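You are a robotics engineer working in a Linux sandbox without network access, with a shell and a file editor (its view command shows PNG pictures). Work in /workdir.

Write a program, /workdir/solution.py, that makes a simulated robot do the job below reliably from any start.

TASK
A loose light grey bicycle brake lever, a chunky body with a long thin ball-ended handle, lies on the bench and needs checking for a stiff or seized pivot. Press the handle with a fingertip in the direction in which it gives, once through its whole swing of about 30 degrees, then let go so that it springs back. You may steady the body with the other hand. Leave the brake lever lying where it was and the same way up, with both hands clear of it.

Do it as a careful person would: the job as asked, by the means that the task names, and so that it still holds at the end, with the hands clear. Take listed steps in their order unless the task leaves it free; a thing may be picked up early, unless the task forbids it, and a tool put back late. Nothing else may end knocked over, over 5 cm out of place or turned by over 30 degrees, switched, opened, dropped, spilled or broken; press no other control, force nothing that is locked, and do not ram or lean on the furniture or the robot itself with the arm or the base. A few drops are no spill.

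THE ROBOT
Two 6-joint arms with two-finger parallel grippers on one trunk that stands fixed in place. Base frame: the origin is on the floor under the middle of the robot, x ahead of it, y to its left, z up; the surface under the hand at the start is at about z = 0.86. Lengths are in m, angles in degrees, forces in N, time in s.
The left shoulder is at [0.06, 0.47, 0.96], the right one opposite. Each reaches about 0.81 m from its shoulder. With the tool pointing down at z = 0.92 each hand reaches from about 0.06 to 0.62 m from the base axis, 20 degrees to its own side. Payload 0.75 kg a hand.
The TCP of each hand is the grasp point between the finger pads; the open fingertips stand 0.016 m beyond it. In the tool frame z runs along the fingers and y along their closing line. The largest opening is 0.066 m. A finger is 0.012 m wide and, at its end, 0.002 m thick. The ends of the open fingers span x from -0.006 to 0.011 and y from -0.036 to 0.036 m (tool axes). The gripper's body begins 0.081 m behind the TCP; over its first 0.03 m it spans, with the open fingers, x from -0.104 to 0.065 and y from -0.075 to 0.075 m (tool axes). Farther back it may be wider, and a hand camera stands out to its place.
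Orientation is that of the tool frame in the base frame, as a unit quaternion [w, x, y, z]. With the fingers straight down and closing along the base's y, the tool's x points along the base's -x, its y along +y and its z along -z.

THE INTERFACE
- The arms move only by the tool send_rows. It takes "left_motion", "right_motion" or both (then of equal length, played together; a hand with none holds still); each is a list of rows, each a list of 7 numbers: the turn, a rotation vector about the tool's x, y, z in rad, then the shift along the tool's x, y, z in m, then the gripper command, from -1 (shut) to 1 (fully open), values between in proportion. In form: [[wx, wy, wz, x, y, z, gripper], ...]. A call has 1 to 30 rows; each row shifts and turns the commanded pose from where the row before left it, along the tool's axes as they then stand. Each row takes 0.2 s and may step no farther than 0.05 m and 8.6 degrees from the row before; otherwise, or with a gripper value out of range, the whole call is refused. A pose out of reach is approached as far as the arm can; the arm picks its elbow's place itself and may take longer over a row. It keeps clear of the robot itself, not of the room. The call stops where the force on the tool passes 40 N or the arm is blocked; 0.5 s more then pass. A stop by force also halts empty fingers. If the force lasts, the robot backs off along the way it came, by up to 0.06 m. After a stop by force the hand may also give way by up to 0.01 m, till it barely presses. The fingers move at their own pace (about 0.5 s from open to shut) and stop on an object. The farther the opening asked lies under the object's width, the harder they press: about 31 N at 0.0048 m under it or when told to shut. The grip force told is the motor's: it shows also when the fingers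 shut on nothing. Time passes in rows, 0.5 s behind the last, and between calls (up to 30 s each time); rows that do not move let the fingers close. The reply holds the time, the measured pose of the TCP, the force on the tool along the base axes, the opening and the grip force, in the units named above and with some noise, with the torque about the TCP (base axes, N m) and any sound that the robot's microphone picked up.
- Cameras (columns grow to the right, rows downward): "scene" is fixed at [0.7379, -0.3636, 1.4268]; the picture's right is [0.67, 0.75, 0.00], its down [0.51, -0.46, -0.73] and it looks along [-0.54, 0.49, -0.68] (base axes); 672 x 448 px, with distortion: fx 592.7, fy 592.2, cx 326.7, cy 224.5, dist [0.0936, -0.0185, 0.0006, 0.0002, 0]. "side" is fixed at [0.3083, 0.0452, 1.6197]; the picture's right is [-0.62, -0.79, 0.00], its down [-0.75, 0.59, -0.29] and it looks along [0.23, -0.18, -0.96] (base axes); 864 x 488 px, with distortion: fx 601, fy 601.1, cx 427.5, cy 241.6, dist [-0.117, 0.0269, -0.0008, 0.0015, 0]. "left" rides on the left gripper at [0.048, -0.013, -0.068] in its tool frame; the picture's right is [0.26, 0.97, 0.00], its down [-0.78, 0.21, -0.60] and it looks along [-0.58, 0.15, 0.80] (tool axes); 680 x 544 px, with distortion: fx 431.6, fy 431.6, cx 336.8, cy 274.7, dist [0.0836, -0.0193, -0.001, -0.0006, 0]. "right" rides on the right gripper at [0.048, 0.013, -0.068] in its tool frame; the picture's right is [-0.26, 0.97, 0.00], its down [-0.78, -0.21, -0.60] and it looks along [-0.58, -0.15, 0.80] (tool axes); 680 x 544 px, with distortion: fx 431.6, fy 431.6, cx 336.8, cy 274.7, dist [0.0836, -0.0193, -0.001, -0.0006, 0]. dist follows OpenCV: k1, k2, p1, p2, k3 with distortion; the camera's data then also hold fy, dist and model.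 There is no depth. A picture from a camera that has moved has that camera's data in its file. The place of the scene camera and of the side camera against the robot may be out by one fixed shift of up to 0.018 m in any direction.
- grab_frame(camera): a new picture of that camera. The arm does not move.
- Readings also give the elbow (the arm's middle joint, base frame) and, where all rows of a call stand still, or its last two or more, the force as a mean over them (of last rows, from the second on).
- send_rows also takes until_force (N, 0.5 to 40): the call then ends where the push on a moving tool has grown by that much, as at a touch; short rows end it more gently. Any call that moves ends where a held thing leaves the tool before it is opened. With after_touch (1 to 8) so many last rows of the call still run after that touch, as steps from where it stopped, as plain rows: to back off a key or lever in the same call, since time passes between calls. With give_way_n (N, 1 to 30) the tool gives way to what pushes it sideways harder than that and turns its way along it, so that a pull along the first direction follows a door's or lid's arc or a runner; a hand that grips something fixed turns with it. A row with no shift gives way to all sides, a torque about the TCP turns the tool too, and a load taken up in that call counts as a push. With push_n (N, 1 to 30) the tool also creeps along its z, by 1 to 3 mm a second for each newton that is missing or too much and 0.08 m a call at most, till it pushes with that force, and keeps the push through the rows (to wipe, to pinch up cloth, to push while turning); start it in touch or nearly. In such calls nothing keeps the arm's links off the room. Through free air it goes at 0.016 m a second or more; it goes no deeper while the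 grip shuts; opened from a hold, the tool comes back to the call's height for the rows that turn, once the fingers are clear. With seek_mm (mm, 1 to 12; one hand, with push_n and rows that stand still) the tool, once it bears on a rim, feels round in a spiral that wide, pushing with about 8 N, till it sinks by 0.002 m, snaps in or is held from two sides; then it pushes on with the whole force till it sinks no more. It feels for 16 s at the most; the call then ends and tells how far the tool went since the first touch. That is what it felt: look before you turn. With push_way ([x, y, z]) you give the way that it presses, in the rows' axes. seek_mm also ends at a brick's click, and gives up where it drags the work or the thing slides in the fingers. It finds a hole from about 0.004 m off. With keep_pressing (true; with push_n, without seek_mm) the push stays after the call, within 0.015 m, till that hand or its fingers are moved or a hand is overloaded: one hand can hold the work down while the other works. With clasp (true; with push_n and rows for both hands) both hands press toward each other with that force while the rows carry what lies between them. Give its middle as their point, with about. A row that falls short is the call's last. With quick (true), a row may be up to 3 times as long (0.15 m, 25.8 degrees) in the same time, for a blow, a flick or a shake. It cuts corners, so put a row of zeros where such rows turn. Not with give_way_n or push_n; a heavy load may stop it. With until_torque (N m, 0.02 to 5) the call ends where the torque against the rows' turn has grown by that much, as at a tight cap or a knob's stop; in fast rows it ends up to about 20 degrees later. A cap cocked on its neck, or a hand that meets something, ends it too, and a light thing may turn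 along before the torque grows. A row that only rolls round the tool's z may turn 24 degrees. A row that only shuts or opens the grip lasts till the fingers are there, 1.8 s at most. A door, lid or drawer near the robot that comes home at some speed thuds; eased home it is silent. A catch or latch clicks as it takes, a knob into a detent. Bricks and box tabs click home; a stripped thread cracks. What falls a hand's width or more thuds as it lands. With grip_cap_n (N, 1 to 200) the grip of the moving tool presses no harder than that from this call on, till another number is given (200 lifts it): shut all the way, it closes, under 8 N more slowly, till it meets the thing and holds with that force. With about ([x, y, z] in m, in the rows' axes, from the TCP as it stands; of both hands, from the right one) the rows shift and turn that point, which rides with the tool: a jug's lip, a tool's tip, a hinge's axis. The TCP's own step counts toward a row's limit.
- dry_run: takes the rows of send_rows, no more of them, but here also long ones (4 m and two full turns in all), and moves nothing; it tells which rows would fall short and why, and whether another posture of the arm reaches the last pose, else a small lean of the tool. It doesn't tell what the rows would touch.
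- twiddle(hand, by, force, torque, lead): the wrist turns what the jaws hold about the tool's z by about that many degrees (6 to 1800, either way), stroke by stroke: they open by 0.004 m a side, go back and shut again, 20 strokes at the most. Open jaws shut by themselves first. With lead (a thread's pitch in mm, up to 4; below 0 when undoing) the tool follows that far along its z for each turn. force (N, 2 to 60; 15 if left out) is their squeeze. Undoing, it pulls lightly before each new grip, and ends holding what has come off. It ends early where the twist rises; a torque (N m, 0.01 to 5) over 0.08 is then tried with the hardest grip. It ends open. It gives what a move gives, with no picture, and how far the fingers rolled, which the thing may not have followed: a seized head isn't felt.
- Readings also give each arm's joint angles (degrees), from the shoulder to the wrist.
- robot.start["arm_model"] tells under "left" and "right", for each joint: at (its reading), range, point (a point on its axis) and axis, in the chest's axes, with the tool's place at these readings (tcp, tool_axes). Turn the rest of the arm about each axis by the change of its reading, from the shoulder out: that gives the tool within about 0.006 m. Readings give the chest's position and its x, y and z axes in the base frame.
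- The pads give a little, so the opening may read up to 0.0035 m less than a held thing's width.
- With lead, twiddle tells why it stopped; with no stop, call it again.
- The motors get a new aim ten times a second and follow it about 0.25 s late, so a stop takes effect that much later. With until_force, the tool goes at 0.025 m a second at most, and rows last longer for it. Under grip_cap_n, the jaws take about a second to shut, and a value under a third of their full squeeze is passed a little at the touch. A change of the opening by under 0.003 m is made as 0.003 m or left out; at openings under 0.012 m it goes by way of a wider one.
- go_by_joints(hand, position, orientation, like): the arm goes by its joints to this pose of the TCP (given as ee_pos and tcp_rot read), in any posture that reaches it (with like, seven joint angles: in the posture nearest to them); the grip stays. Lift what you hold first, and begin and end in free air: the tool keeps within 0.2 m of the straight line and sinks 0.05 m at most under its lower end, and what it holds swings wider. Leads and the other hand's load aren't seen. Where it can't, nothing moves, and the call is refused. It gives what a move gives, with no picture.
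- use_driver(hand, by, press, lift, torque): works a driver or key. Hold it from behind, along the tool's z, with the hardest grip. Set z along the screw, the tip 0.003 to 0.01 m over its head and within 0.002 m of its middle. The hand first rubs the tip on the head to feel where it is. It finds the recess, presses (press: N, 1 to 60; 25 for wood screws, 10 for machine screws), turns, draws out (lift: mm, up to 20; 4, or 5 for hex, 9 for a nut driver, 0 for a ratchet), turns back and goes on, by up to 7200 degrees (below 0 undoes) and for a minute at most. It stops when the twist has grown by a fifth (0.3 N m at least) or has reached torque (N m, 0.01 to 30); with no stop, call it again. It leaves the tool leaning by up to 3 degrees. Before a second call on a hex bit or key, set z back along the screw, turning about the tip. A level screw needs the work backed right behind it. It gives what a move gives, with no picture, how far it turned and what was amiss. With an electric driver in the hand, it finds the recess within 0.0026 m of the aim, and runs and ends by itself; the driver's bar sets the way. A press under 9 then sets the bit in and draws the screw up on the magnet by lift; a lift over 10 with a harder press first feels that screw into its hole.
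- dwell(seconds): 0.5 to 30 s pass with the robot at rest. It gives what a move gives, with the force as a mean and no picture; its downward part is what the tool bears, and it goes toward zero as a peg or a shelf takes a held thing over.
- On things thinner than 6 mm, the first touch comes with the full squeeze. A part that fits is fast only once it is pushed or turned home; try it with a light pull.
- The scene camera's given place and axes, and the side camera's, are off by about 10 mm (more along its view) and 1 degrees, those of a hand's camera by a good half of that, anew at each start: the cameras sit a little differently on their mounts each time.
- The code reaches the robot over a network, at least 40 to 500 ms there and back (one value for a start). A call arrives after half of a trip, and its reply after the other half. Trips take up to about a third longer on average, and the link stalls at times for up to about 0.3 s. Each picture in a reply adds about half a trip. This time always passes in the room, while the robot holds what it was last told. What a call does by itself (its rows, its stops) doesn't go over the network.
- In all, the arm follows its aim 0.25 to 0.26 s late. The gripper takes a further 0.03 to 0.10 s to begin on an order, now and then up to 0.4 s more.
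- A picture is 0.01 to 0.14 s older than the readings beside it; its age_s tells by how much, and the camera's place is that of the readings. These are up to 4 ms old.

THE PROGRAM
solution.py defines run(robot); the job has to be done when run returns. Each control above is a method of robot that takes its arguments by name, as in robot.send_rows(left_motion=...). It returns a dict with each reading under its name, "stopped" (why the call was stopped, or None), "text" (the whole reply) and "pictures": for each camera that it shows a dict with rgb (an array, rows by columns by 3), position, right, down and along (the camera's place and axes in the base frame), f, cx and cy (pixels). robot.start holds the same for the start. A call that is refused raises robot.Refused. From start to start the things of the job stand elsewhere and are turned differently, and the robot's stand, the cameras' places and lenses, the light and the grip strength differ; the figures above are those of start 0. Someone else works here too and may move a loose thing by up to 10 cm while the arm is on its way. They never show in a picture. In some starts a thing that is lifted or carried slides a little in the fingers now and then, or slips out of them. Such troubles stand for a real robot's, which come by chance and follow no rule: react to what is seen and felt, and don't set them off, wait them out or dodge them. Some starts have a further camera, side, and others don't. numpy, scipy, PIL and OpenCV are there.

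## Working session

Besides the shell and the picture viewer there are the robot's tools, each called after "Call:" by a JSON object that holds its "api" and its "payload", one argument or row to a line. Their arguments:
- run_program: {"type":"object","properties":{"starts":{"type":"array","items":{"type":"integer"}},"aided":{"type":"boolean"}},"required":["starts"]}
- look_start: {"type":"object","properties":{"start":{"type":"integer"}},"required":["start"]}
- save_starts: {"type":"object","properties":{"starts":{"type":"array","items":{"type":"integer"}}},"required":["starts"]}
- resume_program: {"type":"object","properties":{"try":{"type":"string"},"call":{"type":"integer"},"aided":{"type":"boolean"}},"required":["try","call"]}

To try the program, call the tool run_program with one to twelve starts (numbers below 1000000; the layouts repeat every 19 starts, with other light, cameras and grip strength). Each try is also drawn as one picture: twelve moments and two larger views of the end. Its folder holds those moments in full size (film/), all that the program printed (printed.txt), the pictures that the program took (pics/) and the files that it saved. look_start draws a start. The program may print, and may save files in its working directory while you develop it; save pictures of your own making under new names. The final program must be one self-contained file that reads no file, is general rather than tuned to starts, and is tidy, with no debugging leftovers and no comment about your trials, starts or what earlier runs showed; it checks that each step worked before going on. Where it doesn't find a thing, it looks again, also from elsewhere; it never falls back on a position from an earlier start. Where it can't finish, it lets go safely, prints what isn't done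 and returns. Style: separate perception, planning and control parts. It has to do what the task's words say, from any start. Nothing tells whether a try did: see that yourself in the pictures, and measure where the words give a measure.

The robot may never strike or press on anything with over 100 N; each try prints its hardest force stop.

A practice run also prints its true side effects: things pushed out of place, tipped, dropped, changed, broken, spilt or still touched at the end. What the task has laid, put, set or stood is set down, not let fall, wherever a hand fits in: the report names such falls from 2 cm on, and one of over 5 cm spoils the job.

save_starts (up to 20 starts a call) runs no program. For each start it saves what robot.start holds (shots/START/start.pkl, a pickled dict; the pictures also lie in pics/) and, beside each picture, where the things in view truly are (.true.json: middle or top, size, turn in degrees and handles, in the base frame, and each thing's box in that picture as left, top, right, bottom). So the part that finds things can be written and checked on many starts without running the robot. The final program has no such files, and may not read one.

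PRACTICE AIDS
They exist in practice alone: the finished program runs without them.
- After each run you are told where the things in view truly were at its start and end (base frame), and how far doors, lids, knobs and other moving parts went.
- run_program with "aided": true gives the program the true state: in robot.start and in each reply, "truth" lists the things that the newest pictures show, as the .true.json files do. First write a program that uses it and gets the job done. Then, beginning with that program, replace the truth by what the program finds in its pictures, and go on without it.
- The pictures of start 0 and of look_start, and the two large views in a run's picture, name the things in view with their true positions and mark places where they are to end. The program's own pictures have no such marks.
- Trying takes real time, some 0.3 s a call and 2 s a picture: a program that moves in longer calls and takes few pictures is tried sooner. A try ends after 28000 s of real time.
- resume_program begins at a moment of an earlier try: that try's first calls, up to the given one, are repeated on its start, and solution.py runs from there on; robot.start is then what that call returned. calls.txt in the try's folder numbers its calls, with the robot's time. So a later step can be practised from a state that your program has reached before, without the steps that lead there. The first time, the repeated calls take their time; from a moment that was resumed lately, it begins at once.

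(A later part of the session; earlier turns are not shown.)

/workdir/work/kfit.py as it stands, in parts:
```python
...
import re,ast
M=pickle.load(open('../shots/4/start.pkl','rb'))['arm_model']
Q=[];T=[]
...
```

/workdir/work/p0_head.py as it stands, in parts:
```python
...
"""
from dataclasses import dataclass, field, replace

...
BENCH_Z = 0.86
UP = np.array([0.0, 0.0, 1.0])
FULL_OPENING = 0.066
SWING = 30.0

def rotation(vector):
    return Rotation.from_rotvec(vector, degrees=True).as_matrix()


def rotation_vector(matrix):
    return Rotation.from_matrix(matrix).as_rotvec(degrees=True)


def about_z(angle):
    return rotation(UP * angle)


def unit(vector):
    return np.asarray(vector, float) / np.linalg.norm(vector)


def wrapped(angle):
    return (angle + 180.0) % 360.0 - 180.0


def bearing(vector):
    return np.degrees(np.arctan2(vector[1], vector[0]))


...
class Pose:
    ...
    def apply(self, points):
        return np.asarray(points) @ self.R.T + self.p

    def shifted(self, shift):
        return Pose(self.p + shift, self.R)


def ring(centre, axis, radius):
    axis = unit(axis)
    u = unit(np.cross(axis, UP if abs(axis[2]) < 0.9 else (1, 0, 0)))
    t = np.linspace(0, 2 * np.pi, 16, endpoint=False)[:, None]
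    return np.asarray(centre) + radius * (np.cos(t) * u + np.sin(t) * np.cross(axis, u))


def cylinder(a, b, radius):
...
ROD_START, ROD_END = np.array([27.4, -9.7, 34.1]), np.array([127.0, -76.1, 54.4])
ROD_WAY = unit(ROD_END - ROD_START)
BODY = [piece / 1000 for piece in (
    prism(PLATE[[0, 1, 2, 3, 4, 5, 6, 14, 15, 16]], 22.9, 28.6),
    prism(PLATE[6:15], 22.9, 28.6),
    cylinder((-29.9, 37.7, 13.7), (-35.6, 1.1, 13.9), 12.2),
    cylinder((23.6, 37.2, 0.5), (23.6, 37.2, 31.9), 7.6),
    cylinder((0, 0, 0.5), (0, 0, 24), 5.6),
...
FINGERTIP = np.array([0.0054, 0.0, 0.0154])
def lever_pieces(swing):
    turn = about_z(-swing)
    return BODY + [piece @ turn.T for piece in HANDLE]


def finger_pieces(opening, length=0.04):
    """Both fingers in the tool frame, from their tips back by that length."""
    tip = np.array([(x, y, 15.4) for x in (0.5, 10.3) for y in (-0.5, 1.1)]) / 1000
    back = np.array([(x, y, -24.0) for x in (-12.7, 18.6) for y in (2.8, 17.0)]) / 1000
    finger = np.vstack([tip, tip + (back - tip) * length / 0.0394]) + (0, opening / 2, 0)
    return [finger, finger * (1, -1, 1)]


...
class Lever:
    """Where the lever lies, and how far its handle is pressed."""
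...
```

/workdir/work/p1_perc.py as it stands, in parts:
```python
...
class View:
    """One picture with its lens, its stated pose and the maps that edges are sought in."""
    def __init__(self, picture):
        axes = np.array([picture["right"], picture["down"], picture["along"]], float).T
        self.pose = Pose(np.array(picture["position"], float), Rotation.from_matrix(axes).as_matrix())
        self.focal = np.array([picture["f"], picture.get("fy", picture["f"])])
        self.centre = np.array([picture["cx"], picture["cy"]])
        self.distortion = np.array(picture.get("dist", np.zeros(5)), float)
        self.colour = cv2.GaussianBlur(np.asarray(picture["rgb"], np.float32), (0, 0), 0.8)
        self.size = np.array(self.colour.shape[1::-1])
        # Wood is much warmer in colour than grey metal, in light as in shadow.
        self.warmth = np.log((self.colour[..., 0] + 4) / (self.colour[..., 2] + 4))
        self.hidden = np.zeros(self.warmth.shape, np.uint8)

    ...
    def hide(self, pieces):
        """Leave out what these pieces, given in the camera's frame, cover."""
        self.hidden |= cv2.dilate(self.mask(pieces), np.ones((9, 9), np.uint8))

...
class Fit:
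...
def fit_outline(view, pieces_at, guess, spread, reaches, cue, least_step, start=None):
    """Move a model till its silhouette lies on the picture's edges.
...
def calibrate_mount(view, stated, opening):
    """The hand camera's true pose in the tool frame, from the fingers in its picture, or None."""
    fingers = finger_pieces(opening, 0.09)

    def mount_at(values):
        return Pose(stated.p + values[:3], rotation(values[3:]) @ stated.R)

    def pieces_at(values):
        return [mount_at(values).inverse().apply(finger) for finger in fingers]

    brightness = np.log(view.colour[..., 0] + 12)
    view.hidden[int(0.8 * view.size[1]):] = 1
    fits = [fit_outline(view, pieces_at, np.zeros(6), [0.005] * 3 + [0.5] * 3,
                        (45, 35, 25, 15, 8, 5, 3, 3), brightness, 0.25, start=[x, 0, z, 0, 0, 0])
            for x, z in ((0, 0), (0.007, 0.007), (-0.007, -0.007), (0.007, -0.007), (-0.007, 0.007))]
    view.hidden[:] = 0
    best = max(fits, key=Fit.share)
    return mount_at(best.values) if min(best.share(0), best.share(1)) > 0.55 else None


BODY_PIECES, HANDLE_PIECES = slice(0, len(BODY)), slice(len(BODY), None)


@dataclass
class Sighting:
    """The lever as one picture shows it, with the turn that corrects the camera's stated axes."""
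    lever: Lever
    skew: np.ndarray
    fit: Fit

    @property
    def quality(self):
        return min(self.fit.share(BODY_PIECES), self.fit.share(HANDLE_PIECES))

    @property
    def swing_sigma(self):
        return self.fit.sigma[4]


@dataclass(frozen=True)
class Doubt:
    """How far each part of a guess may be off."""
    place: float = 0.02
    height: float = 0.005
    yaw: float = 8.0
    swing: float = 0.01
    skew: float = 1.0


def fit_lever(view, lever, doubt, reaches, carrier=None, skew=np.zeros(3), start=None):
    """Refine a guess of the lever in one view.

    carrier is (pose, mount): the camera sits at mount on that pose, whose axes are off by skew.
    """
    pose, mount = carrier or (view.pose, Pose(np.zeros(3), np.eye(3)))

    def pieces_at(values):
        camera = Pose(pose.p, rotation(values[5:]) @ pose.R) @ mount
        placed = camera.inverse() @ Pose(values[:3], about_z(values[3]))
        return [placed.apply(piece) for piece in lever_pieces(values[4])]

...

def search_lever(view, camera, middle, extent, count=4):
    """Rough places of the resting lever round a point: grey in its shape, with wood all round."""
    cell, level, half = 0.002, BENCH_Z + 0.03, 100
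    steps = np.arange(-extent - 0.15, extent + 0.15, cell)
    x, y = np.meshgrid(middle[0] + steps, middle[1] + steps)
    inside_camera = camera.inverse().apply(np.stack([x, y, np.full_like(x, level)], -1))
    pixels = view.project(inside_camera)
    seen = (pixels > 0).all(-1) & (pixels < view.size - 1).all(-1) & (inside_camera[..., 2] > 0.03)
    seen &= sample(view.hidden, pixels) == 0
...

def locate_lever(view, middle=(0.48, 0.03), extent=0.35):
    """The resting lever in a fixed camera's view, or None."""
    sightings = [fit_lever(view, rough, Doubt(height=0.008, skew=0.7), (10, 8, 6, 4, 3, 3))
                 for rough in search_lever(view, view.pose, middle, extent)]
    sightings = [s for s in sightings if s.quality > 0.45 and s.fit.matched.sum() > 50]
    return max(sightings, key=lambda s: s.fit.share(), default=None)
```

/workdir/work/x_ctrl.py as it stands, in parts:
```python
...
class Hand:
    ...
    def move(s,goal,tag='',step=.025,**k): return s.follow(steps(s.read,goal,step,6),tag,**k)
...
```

```bash
cd /workdir/work; cp p0_head.py old_p0.py; cp p1_perc.py old_p1.py
python3 - <<'E'
s=open('p0_head.py').read()
s=s.replace("from dataclasses import dataclass, field, replace","from dataclasses import dataclass, replace")
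s=s.replace('''def rotation(vector):
    return Rotation.from_rotvec(vector, degrees=True).as_matrix()
''','''class Trouble(Exception):
    """A step of the job did not work."""


def rotation(vector):
    return cv2.Rodrigues(np.radians(vector, dtype=float))[0]
''')
s=s.replace('''    def shifted(self, shift):
        return Pose(self.p + shift, self.R)
''','''    def shifted(self, shift):
        return Pose(self.p + shift, self.R)

    def backed(self, distance):
        return self.shifted(-distance * self.R[:, 2])


def framed(position, axes):
    """The pose with that origin and those three axes."""
    return Pose(np.array(position, float), Rotation.from_matrix(np.transpose(axes)).as_matrix())
''')
s=s.rstrip('\n')+'''

    def is_near(self, other, distance, angle):
        return (np.linalg.norm((self.place - other.place)[:2]) < distance
                and abs(wrapped(self.yaw - other.yaw)) < angle)


class Arm:
    """The kinematics of one arm, from the model that the robot gives of itself."""
    JOINTS = [0, 1, 3, 4, 5, 6]
    ELBOW = 2

    def __init__(self, model, chest):
        self.start = np.array(model["at"])[self.JOINTS]
        self.limits = np.array(model["range"])[self.JOINTS].T
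        self.axes = [chest.R @ unit(model["axis"][joint]) for joint in self.JOINTS]
        self.points = chest.apply(model["point"])[self.JOINTS]
        self.tool = chest @ framed(model["tcp"], model["tool_axes"])
        self.shoulder, self.wrist = self.points[1], self.tool.inverse().apply(self.points[4])

    def forward(self, angles):
        """The tool's pose, and its shift and turn for each degree of each joint."""
        link, joints = Pose(np.zeros(3), np.eye(3)), []
        for axis, point, change in zip(self.axes, self.points, angles - self.start):
            joints.append((link.R @ axis, link.apply(point)))
            turn = rotation(axis * change)
            link = link @ Pose(point - turn @ point, turn)
        tool = link @ self.tool
        axes, points = np.array(joints).transpose(1, 0, 2)
        return tool, np.hstack([np.radians(np.cross(axes, tool.p - points)), axes]).T

    def inverse(self, pose, angles):
        """The joint angles for a pose, sought from these angles on."""
        for _ in range(40):
            tool, jacobian = self.forward(angles)
            miss = [*(pose.p - tool.p), *rotation_vector(pose.R @ tool.R.T)]
            change = np.linalg.lstsq(jacobian, miss, rcond=None)[0]
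            angles = angles + change * 12 / max(abs(change).max(), 12)
            angles[self.ELBOW] = max(angles[self.ELBOW], 15)
            if abs(change).max() < 0.005:
                break
        return angles

    def posture(self, pose):
        return wrapped(self.inverse(pose, self.start))

    def stretch(self, pose):
        """How far the wrist is from the shoulder."""
        return np.linalg.norm(pose.apply(self.wrist) - self.shoulder)

    def reaches(self, pose, stretch):
        if self.stretch(pose) > stretch:
            return False
        angles = self.posture(pose)
        return (angles > self.limits[0] + 8).all() and (angles < self.limits[1] - 8).all()


'''
open('p0_head.py','w').write(s)

s=open('p1_perc.py').read()
s=s.replace('''        axes = np.array([picture["right"], picture["down"], picture["along"]], float).T
        self.pose = Pose(np.array(picture["position"], float), Rotation.from_matrix(axes).as_matrix())
''','''        self.pose = framed(picture["position"], [picture["right"], picture["down"], picture["along"]])
''')
s=s.replace('''    """The hand camera's true pose in the tool frame, from the fingers in its picture, or None."""''','''    """The hand camera's true pose in the tool frame, from the fingers in its picture, and how well they fit."""''')
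s=s.replace('''    return mount_at(best.values) if min(best.share(0), best.share(1)) > 0.55 else None''','''    return mount_at(best.values), min(best.share(0), best.share(1))''')
i=s.index('BODY_PIECES, HANDLE_PIECES')
j=s.index('def search_lever')
s=s[:i]+'''BODY_PIECES, HANDLE_PIECES = slice(0, len(BODY)), slice(len(BODY), None)


@dataclass
class Sighting:
    """The lever as one picture shows it, with the tilt that corrects the camera's stated axes."""
    lever: Lever
    skew: np.ndarray
    fit: Fit

    @property
    def score(self):
        return 2 * self.fit.matched.sum() - self.fit.shown.sum()

    def shows(self, parts, share):
        return self.fit.matched.sum() > 50 and all(self.fit.share(part) > share for part in parts)


@dataclass(frozen=True)
class Doubt:
    """How far each part of a guess may be off."""
    place: float
    height: float
    yaw: float
    skew: float
    swing: float = 0.01


FROM_AFAR = Doubt(place=0.02, height=0.008, yaw=8, skew=0.7)
FIRST_LOOK = Doubt(place=0.02, height=0.012, yaw=6, skew=4)
AT_REST = Doubt(place=0.006, height=0.006, yaw=2.5, skew=1.5)
UNDER_LOAD = Doubt(place=0.004, height=0.004, yaw=3, skew=1.5, swing=6)


def fit_lever(view, lever, doubt, reaches, carrier=None, skew=np.zeros(3), shift=np.zeros(3)):
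    """Refine a guess of the lever in one view, beginning at that shift from it.

    carrier is (pose, mount): the camera sits at mount on that pose, whose axes are off by skew.
    """
    pose, mount = carrier or (view.pose, Pose(np.zeros(3), np.eye(3)))

    def pieces_at(values):
        camera = Pose(pose.p, rotation([*values[5:], 0]) @ pose.R) @ mount
        placed = camera.inverse() @ Pose(values[:3], about_z(values[3]))
        return [placed.apply(piece) for piece in lever_pieces(values[4])]

    rest = [lever.yaw, lever.swing, *skew[:2]]
    spread = [doubt.place, doubt.place, doubt.height, doubt.yaw, doubt.swing, doubt.skew, doubt.skew]
    fit = fit_outline(view, pieces_at, [*lever.place, *rest], spread, reaches, view.warmth, 0.12,
                      start=[*(lever.place + shift), *rest])
    return Sighting(Lever(fit.values[:3], *fit.values[3:5]), np.append(fit.values[5:], 0), fit)


def best_of(sightings, parts, share):
    return max((s for s in sightings if s.shows(parts, share)), key=lambda s: s.score, default=None)


'''+s[j:]
i=s.index('def locate_lever')
s=s[:i]+'''def locate_lever(picture, middle, extent):
    """The resting lever in a fixed camera's picture, or None."""
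    view = View(picture)
    best = best_of([fit_lever(view, rough, FROM_AFAR, (10, 8, 6, 4, 3, 3))
                    for rough in search_lever(view, view.pose, middle, extent)],
                   (BODY_PIECES, HANDLE_PIECES), 0.45)
    return best and replace(best.lever, place=np.append(best.lever.place[:2], BENCH_Z))


class Eye:
    """A hand's camera, and where it has seen the lever in terms of that hand's own readings."""
    REACHES = (30, 22, 16, 12, 8, 6, 4, 3, 3)

    def __init__(self, picture, tool, parts):
        self.stated = self.mount = tool.inverse() @ View(picture).pose
        self.mount_quality = 0.5
        self.parts = parts
        self.lever, self.skew = None, np.zeros(3)

    def view_of(self, picture, opening):
        view = View(picture)
        if self.mount_quality < 0.8:
            mount, quality = calibrate_mount(view, self.stated, opening)
            if quality > self.mount_quality:
                self.mount, self.mount_quality = mount, quality
        view.hide([self.mount.inverse().apply(finger) for finger in finger_pieces(opening, 0.08)])
        return view, (view.pose @ self.stated.inverse(), self.mount)

    def accept(self, sightings):
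        best = best_of(sightings, self.parts, 0.6)
        if best:
            self.lever, self.skew = best.lever, best.skew
        return best is not None

    def search(self, picture, opening, spot):
        """Seek the lever anywhere round a spot; tells whether it is there."""
        view, carrier = self.view_of(picture, opening)
        camera = self.levelled(carrier[0]) @ self.mount
        return self.accept([fit_lever(view, rough, FIRST_LOOK, self.REACHES, carrier, self.skew)
                            for rough in search_lever(view, camera, spot, 0.15)])

    def track(self, picture, opening, guess, doubt):
        """Seek the lever close to a guess; tells whether it is there."""
        view, carrier = self.view_of(picture, opening)

        def fits(steps):
            return [fit_lever(view, guess, doubt, self.REACHES, carrier, self.skew,
                              doubt.place * np.array([x, y, 0])) for x in steps for y in steps]

        return (doubt is not FIRST_LOOK and self.accept(fits([0]))) or self.accept(fits([-0.8, 0, 0.8]))

    def levelled(self, tool):
        return Pose(tool.p, rotation(self.skew) @ tool.R)

    def on_lever(self, tool):
        """A pose that the hand reads, in the lever's frame."""
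        return self.lever.pose.inverse() @ self.levelled(tool)

    def reading_for(self, pose, lever=None):
        """What the hand will read at a pose that is given in the lever's frame."""
        tool = (lever or self.lever).pose @ pose
        return Pose(tool.p, rotation(-self.skew) @ tool.R)


'''
open('p1_perc.py','w').write(s)
E
cat > p2_plan.py <<'E'
# ----------------------------------------------------------------------------
# Planning
# ----------------------------------------------------------------------------

WORK_AREA, WORK_EXTENT = np.array([0.48, 0.03, BENCH_Z]), 0.35
SEARCH_SPOTS = [WORK_AREA + (x, y, 0) for x in (0.0, -0.12, 0.1) for y in (0.0, 0.15, -0.15)]

# Toward full stretch the joints' friction reads as a large force, which would stop the arm.
EASY_STRETCH, FULL_STRETCH, PUSHING_STRETCH = 0.55, 0.57, 0.48


def tool_pose(place, heading, lean, x_way, point=FINGERTIP):
    """The tool with that point of it at a place, leaning from the vertical toward a heading."""
    z = about_z(heading) @ rotation((0, -lean, 0)) @ -UP
    y = unit(np.cross(z, x_way))
    axes = np.column_stack([np.cross(y, z), y, z])
    return Pose(np.asarray(place) - axes @ point, axes)


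def way(heading):
    return about_z(heading)[:, 0]


@dataclass(frozen=True, eq=False)
class Grip:
    """A hold of the left hand on the body, in the lever's frame."""
    pose: Pose
    opening: float
    width: float
    leeway: tuple


# Only the grip across the plate bears the spring. Those on the ends of the clamp tube reach farther.
PLATE_GRIP = Grip(tool_pose((-0.0159, 0.0164, 0.010), 13, 30, way(13)), FULL_OPENING, 0.053, (0.003, 0.003, 0.005))
GRIPS = (PLATE_GRIP,
         Grip(tool_pose((-0.033, 0.0196, 0.009), -9, 34, way(-9)), 0.060, 0.0375, (0.004, 0.005, 0.005)),
         Grip(tool_pose((-0.033, 0.0196, 0.012), -35, 38, way(-9)), 0.056, 0.0385, (0.004, 0.004, 0.004)))

# The right hand straddles the handle's thick end, and the pad of its far fingertip does the pressing.
PRESS_OPENING = 0.042
PRESS_SPOT = (ROD_END - 28 * ROD_WAY) / 1000
PRESS_POSE = tool_pose(PRESS_SPOT, 80, 31, -ROD_WAY, point=(FINGERTIP[0], PRESS_OPENING / 2 - 0.0058, 0.0))
PRESS_LEEWAY = (0.004, 0.005, 0.004)
CLEAR_OF_HANDLE = -6.0
STROKE = SWING + 8

REST = {"left": tool_pose((0.33, 0.24, 1.02), 0, 30, way(0)),
        "right": tool_pose((0.35, -0.27, 1.02), 55, 25, way(125))}


def finger_at(swing):
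    """The pressing hand in the lever's frame, with the handle at that swing."""
    return Pose(np.zeros(3), about_z(-swing)) @ PRESS_POSE


def push_way(lever, swing):
    """Square to the handle and a little downward, which keeps the lever on the bench."""
    return unit(way(lever.yaw - swing + bearing(ROD_WAY) - 90) - 0.2 * UP)


def view_pose(arm, spot):
    """The left hand's camera over a spot, or as near to that as the arm easily gets."""
    heading = bearing(spot - arm.shoulder)
    pose = tool_pose((*spot[:2], BENCH_Z + 0.125), heading + 28, 40, way(heading + 28))
    while arm.stretch(pose) > EASY_STRETCH:
        pose = pose.shifted(-0.005 * way(heading))
    return pose


def choose_grip(arm, levers):
    """The firmest grip that the arm reaches with the lever at all of these places."""
    for stretch in (FULL_STRETCH, FULL_STRETCH + 0.02):
        for grip in GRIPS:
            if all(arm.reaches(lever.pose @ grip.pose, stretch) for lever in levers):
                return grip
    raise Trouble("the lever is out of the left hand's reach")


def choose_work_place(left, right, lever, least_x):
    """The nearest place, no closer to the robot than least_x, at which both hands can work.

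    The lever is always turned a little the way its handle swings: that side has to be free
    in any case, and it makes room for the fingertip on the other.
    """
    moves = [(np.array([x, y, 0.0]), turn) for x in np.arange(0, -0.121, -0.01)
             for y in np.arange(-0.16, 0.041, 0.01) for turn in range(12, 91, 6)
             if x == 0 or lever.place[0] + x >= least_x]
    for shift, turn in sorted(moves, key=lambda move: (move[0] @ move[0]) / 0.05 ** 2 + (move[1] / 30) ** 2):
        work = Lever(lever.place + shift, lever.yaw - turn)
        needs = ((right, finger_at(CLEAR_OF_HANDLE), EASY_STRETCH), (right, finger_at(STROKE), PUSHING_STRETCH),
                 (left, PLATE_GRIP.pose, FULL_STRETCH - 0.01))
        if (all(arm.stretch(work.pose @ pose) < stretch for arm, pose, stretch in needs)
                and all(arm.reaches(work.pose @ pose, stretch) for arm, pose, stretch in needs)):
            return work
    raise Trouble("there is no place nearby at which both hands reach the lever")


def shares(*needed_steps):
    count = max(1, int(np.ceil(max(needed_steps))))
    return np.arange(1, count + 1) / count


def straight_path(start, end, step, turn_step):
    shift, turn = end.p - start.p, rotation_vector(start.R.T @ end.R)
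    return [Pose(start.p + share * shift, start.R @ rotation(share * turn))
            for share in shares(np.linalg.norm(shift) / step, np.linalg.norm(turn) / turn_step)]


def joint_path(arm, angles, end):
    change = arm.posture(end) - angles
    distance = np.linalg.norm(end.p - arm.forward(angles)[0].p)
    return [arm.forward(angles + share * change)[0] for share in shares(distance / 0.02, abs(change).max() / 6)]


def sliding_path(start, end):
    shift, turn = end.place - start.place, wrapped(end.yaw - start.yaw)
    return [Lever(start.place + share * shift, start.yaw + share * turn)
            for share in shares(np.linalg.norm(shift) / 0.005, abs(turn) / 2)]


E
cat > tplan.py <<'E'
import pickle,time,glob,json
exec(open('p0_head.py').read()+open('p1_perc.py').read()+open('p2_plan.py').read())
np.set_printoptions(precision=0,suppress=True,linewidth=200)
d=pickle.load(open('../shots/0/start.pkl','rb'))
chest=framed(d['chest position'],d['chest axes'])
L,R=[Arm(d['arm_model'][n],chest) for n in('left','right')]
print(L.posture(REST['left']),L.stretch(REST['left']),R.posture(REST['right']),R.stretch(REST['right']))
for c in [(.48,0),(.38,.05),(.48,.05),(.38,0),(.53,.15),(.38,.1),(.53,.1),(.43,.05),(.48,.15),(.53,0),(.53,-.1),(.53,.25),(.45,-.07),(.6,.2),(.3,.1)]:
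    lv=Lever(np.array([c[0]+.004,c[1]-.021,.86]),0.)
    t=time.time()
    try:
        w=choose_work_place(L,R,lv,lv.place[0]-.08); g=choose_grip(L,[lv,w])
    except Trouble as e: print(c,e); continue
    print(c,'shift',(w.place-lv.place)[:2]*1e3,'turn',w.yaw,'grip',GRIPS.index(g),'wd home %.3f work %.3f R %.3f %.3f'%(L.stretch(lv.pose@g.pose),L.stretch(w.pose@PLATE_GRIP.pose),R.stretch(w.pose@finger_at(-6)),R.stretch(w.pose@finger_at(38))),L.posture(w.pose@PLATE_GRIP.pose),R.posture(w.pose@finger_at(-6)),R.posture(w.pose@finger_at(38)),L.posture(view_pose(L,lv.place))[-1:],'%.1fs'%(time.time()-t))
np.set_printoptions(precision=1)
for f in finger_pieces(PRESS_OPENING): print(PRESS_POSE.apply(f[:4]).mean(0)*1e3)
print(PRESS_POSE.R*90,bearing(PRESS_POSE.R[:,1]),np.degrees(np.arcsin(PRESS_POSE.R[2,1])))
for g in GRIPS: print([g.pose.apply(f[:4]).mean(0)*1e3 for f in finger_pieces(g.opening)],g.pose.apply([[-.104,y,z] for y in(-.025,.025) for z in(-.081,-.111)])[:,2]*1e3)
E
python3 tplan.py
```

```text
[  56.  -14.  116.  -28.   63. -115.] 0.3700338607923121 [ 27. -16. 116.  14.  59.  75.] 0.37078221520222343
(0.48, 0) shift [0. 0.] turn -18.0 grip 1 wd home 0.532 work 0.559 R 0.549 0.444 [  57.   47.   57.  -27.   60. -118.] [29. 42. 61. 24. 54. 56.] [ 41.  22.  97. -16.  32. 134.] [-134.] 0.0s
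(0.38, 0.05) shift [0. 0.] turn -12.0 grip 0 wd home 0.500 work 0.477 R 0.514 0.419 [ 65.  30.  87. -34.  55. -96.] [39. 35. 75. 24. 47. 58.] [ 53.  17. 104. -22.  32. 145.] [-125.] 0.0s
(0.48, 0.05) shift [-20. -20.] turn -18.0 grip 0 wd home 0.548 work 0.523 R 0.547 0.450 [  57.   38.   72.  -29.   54. -114.] [33. 42. 62. 22. 52. 60.] [ 45.  23.  95. -19.  34. 141.] [-131.] 0.0s
(0.38, 0) shift [0. 0.] turn -12.0 grip 0 wd home 0.546 work 0.522 R 0.485 0.382 [ 67.  38.  72. -32.  61. -98.] [34. 29. 85. 28. 45. 50.] [ 48.  11. 113. -20.  27. 139.] [-129.] 0.0s
(0.53, 0.15) shift [-80. -70.] turn -24.0 grip 0 wd home 0.502 work 0.469 R 0.550 0.478 [  53.   28.   90.  -30.   43. -119.] [39. 42. 61. 16. 49. 75.] [ 53.  28.  87. -26.  42. 157.] [-128.] 0.1s
(0.38, 0.1) shift [0. 0.] turn -12.0 grip 0 wd home 0.456 work 0.434 R 0.546 0.458 [ 62.  23. 100. -36.  49. -95.] [43. 41. 63. 20. 50. 65.] [ 57.  24.  93. -23.  37. 147.] [-121.] 0.0s
(0.53, 0.1) shift [-40. -50.] turn -30.0 grip 0 wd home 0.538 work 0.510 R 0.546 0.480 [  50.   36.   76.  -23.   44. -133.] [35. 42. 62. 15. 48. 77.] [ 50.  28.  87. -27.  43. 159.] [-132.] 0.0s
(0.43, 0.05) shift [  0. -10.] turn -12.0 grip 0 wd home 0.522 work 0.509 R 0.547 0.442 [  60.   36.   77.  -32.   56. -104.] [35. 42. 62. 24. 54. 56.] [ 47.  21.  97. -16.  32. 134.] [-128.] 0.0s
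(0.48, 0.15) shift [-30. -70.] turn -24.0 grip 0 wd home 0.469 work 0.469 R 0.550 0.478 [  53.   28.   90.  -30.   43. -119.] [39. 42. 61. 16. 49. 75.] [ 53.  28.  87. -26.  42. 157.] [-125.] 0.0s
(0.53, 0) shift [-20.  10.] turn -30.0 grip 1 wd home 0.559 work 0.553 R 0.542 0.464 [  51.   45.   59.  -21.   52. -136.] [30. 41. 64. 18. 48. 71.] [ 44.  25.  91. -26.  39. 154.] [-134.] 0.0s
(0.53, -0.1) the lever is out of the left hand's reach
(0.53, 0.25) there is no place nearby at which both hands reach the lever
(0.45, -0.07) shift [-20.  30.] turn -24.0 grip 2 wd home 0.533 work 0.559 R 0.468 0.378 [  62.   47.   57.  -27.   60. -118.] [28. 26. 90. 26. 41. 55.] [ 44.  11. 114. -27.  30. 153.] [-134.] 0.0s
(0.6, 0.2) there is no place nearby at which both hands reach the lever
(0.3, 0.1) shift [0. 0.] turn -12.0 grip 0 wd home 0.427 work 0.403 R 0.492 0.421 [ 72.  18. 108. -38.  52. -84.] [50. 30. 83. 19. 40. 69.] [ 66.  18. 103. -30.  37. 163.] [-118.] 0.0s
[107.9 -48.3  39.5]
[ 90.5 -80.9  18.4]
[[-81.7  36.9   8. ]
 [ 35.6  68.9  45.6]
 [ 12.5  44.6 -77.1]] 61.86694109006501 29.72721673936162
[array([ -8.4, -16. ,  10. ]), array([-23.4,  48.8,  10. ])] [38.8 64.8 38.8 64.8]
[array([-37.7, -10.3,   9. ]), array([-28.3,  49.5,   9. ])] [27.7 52.6 27.7 52.6]
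[array([-37.2,  -6.8,  21.2]), array([-28.8,  46. ,   2.8])] [22.6 46.2 38.8 62.4]
```

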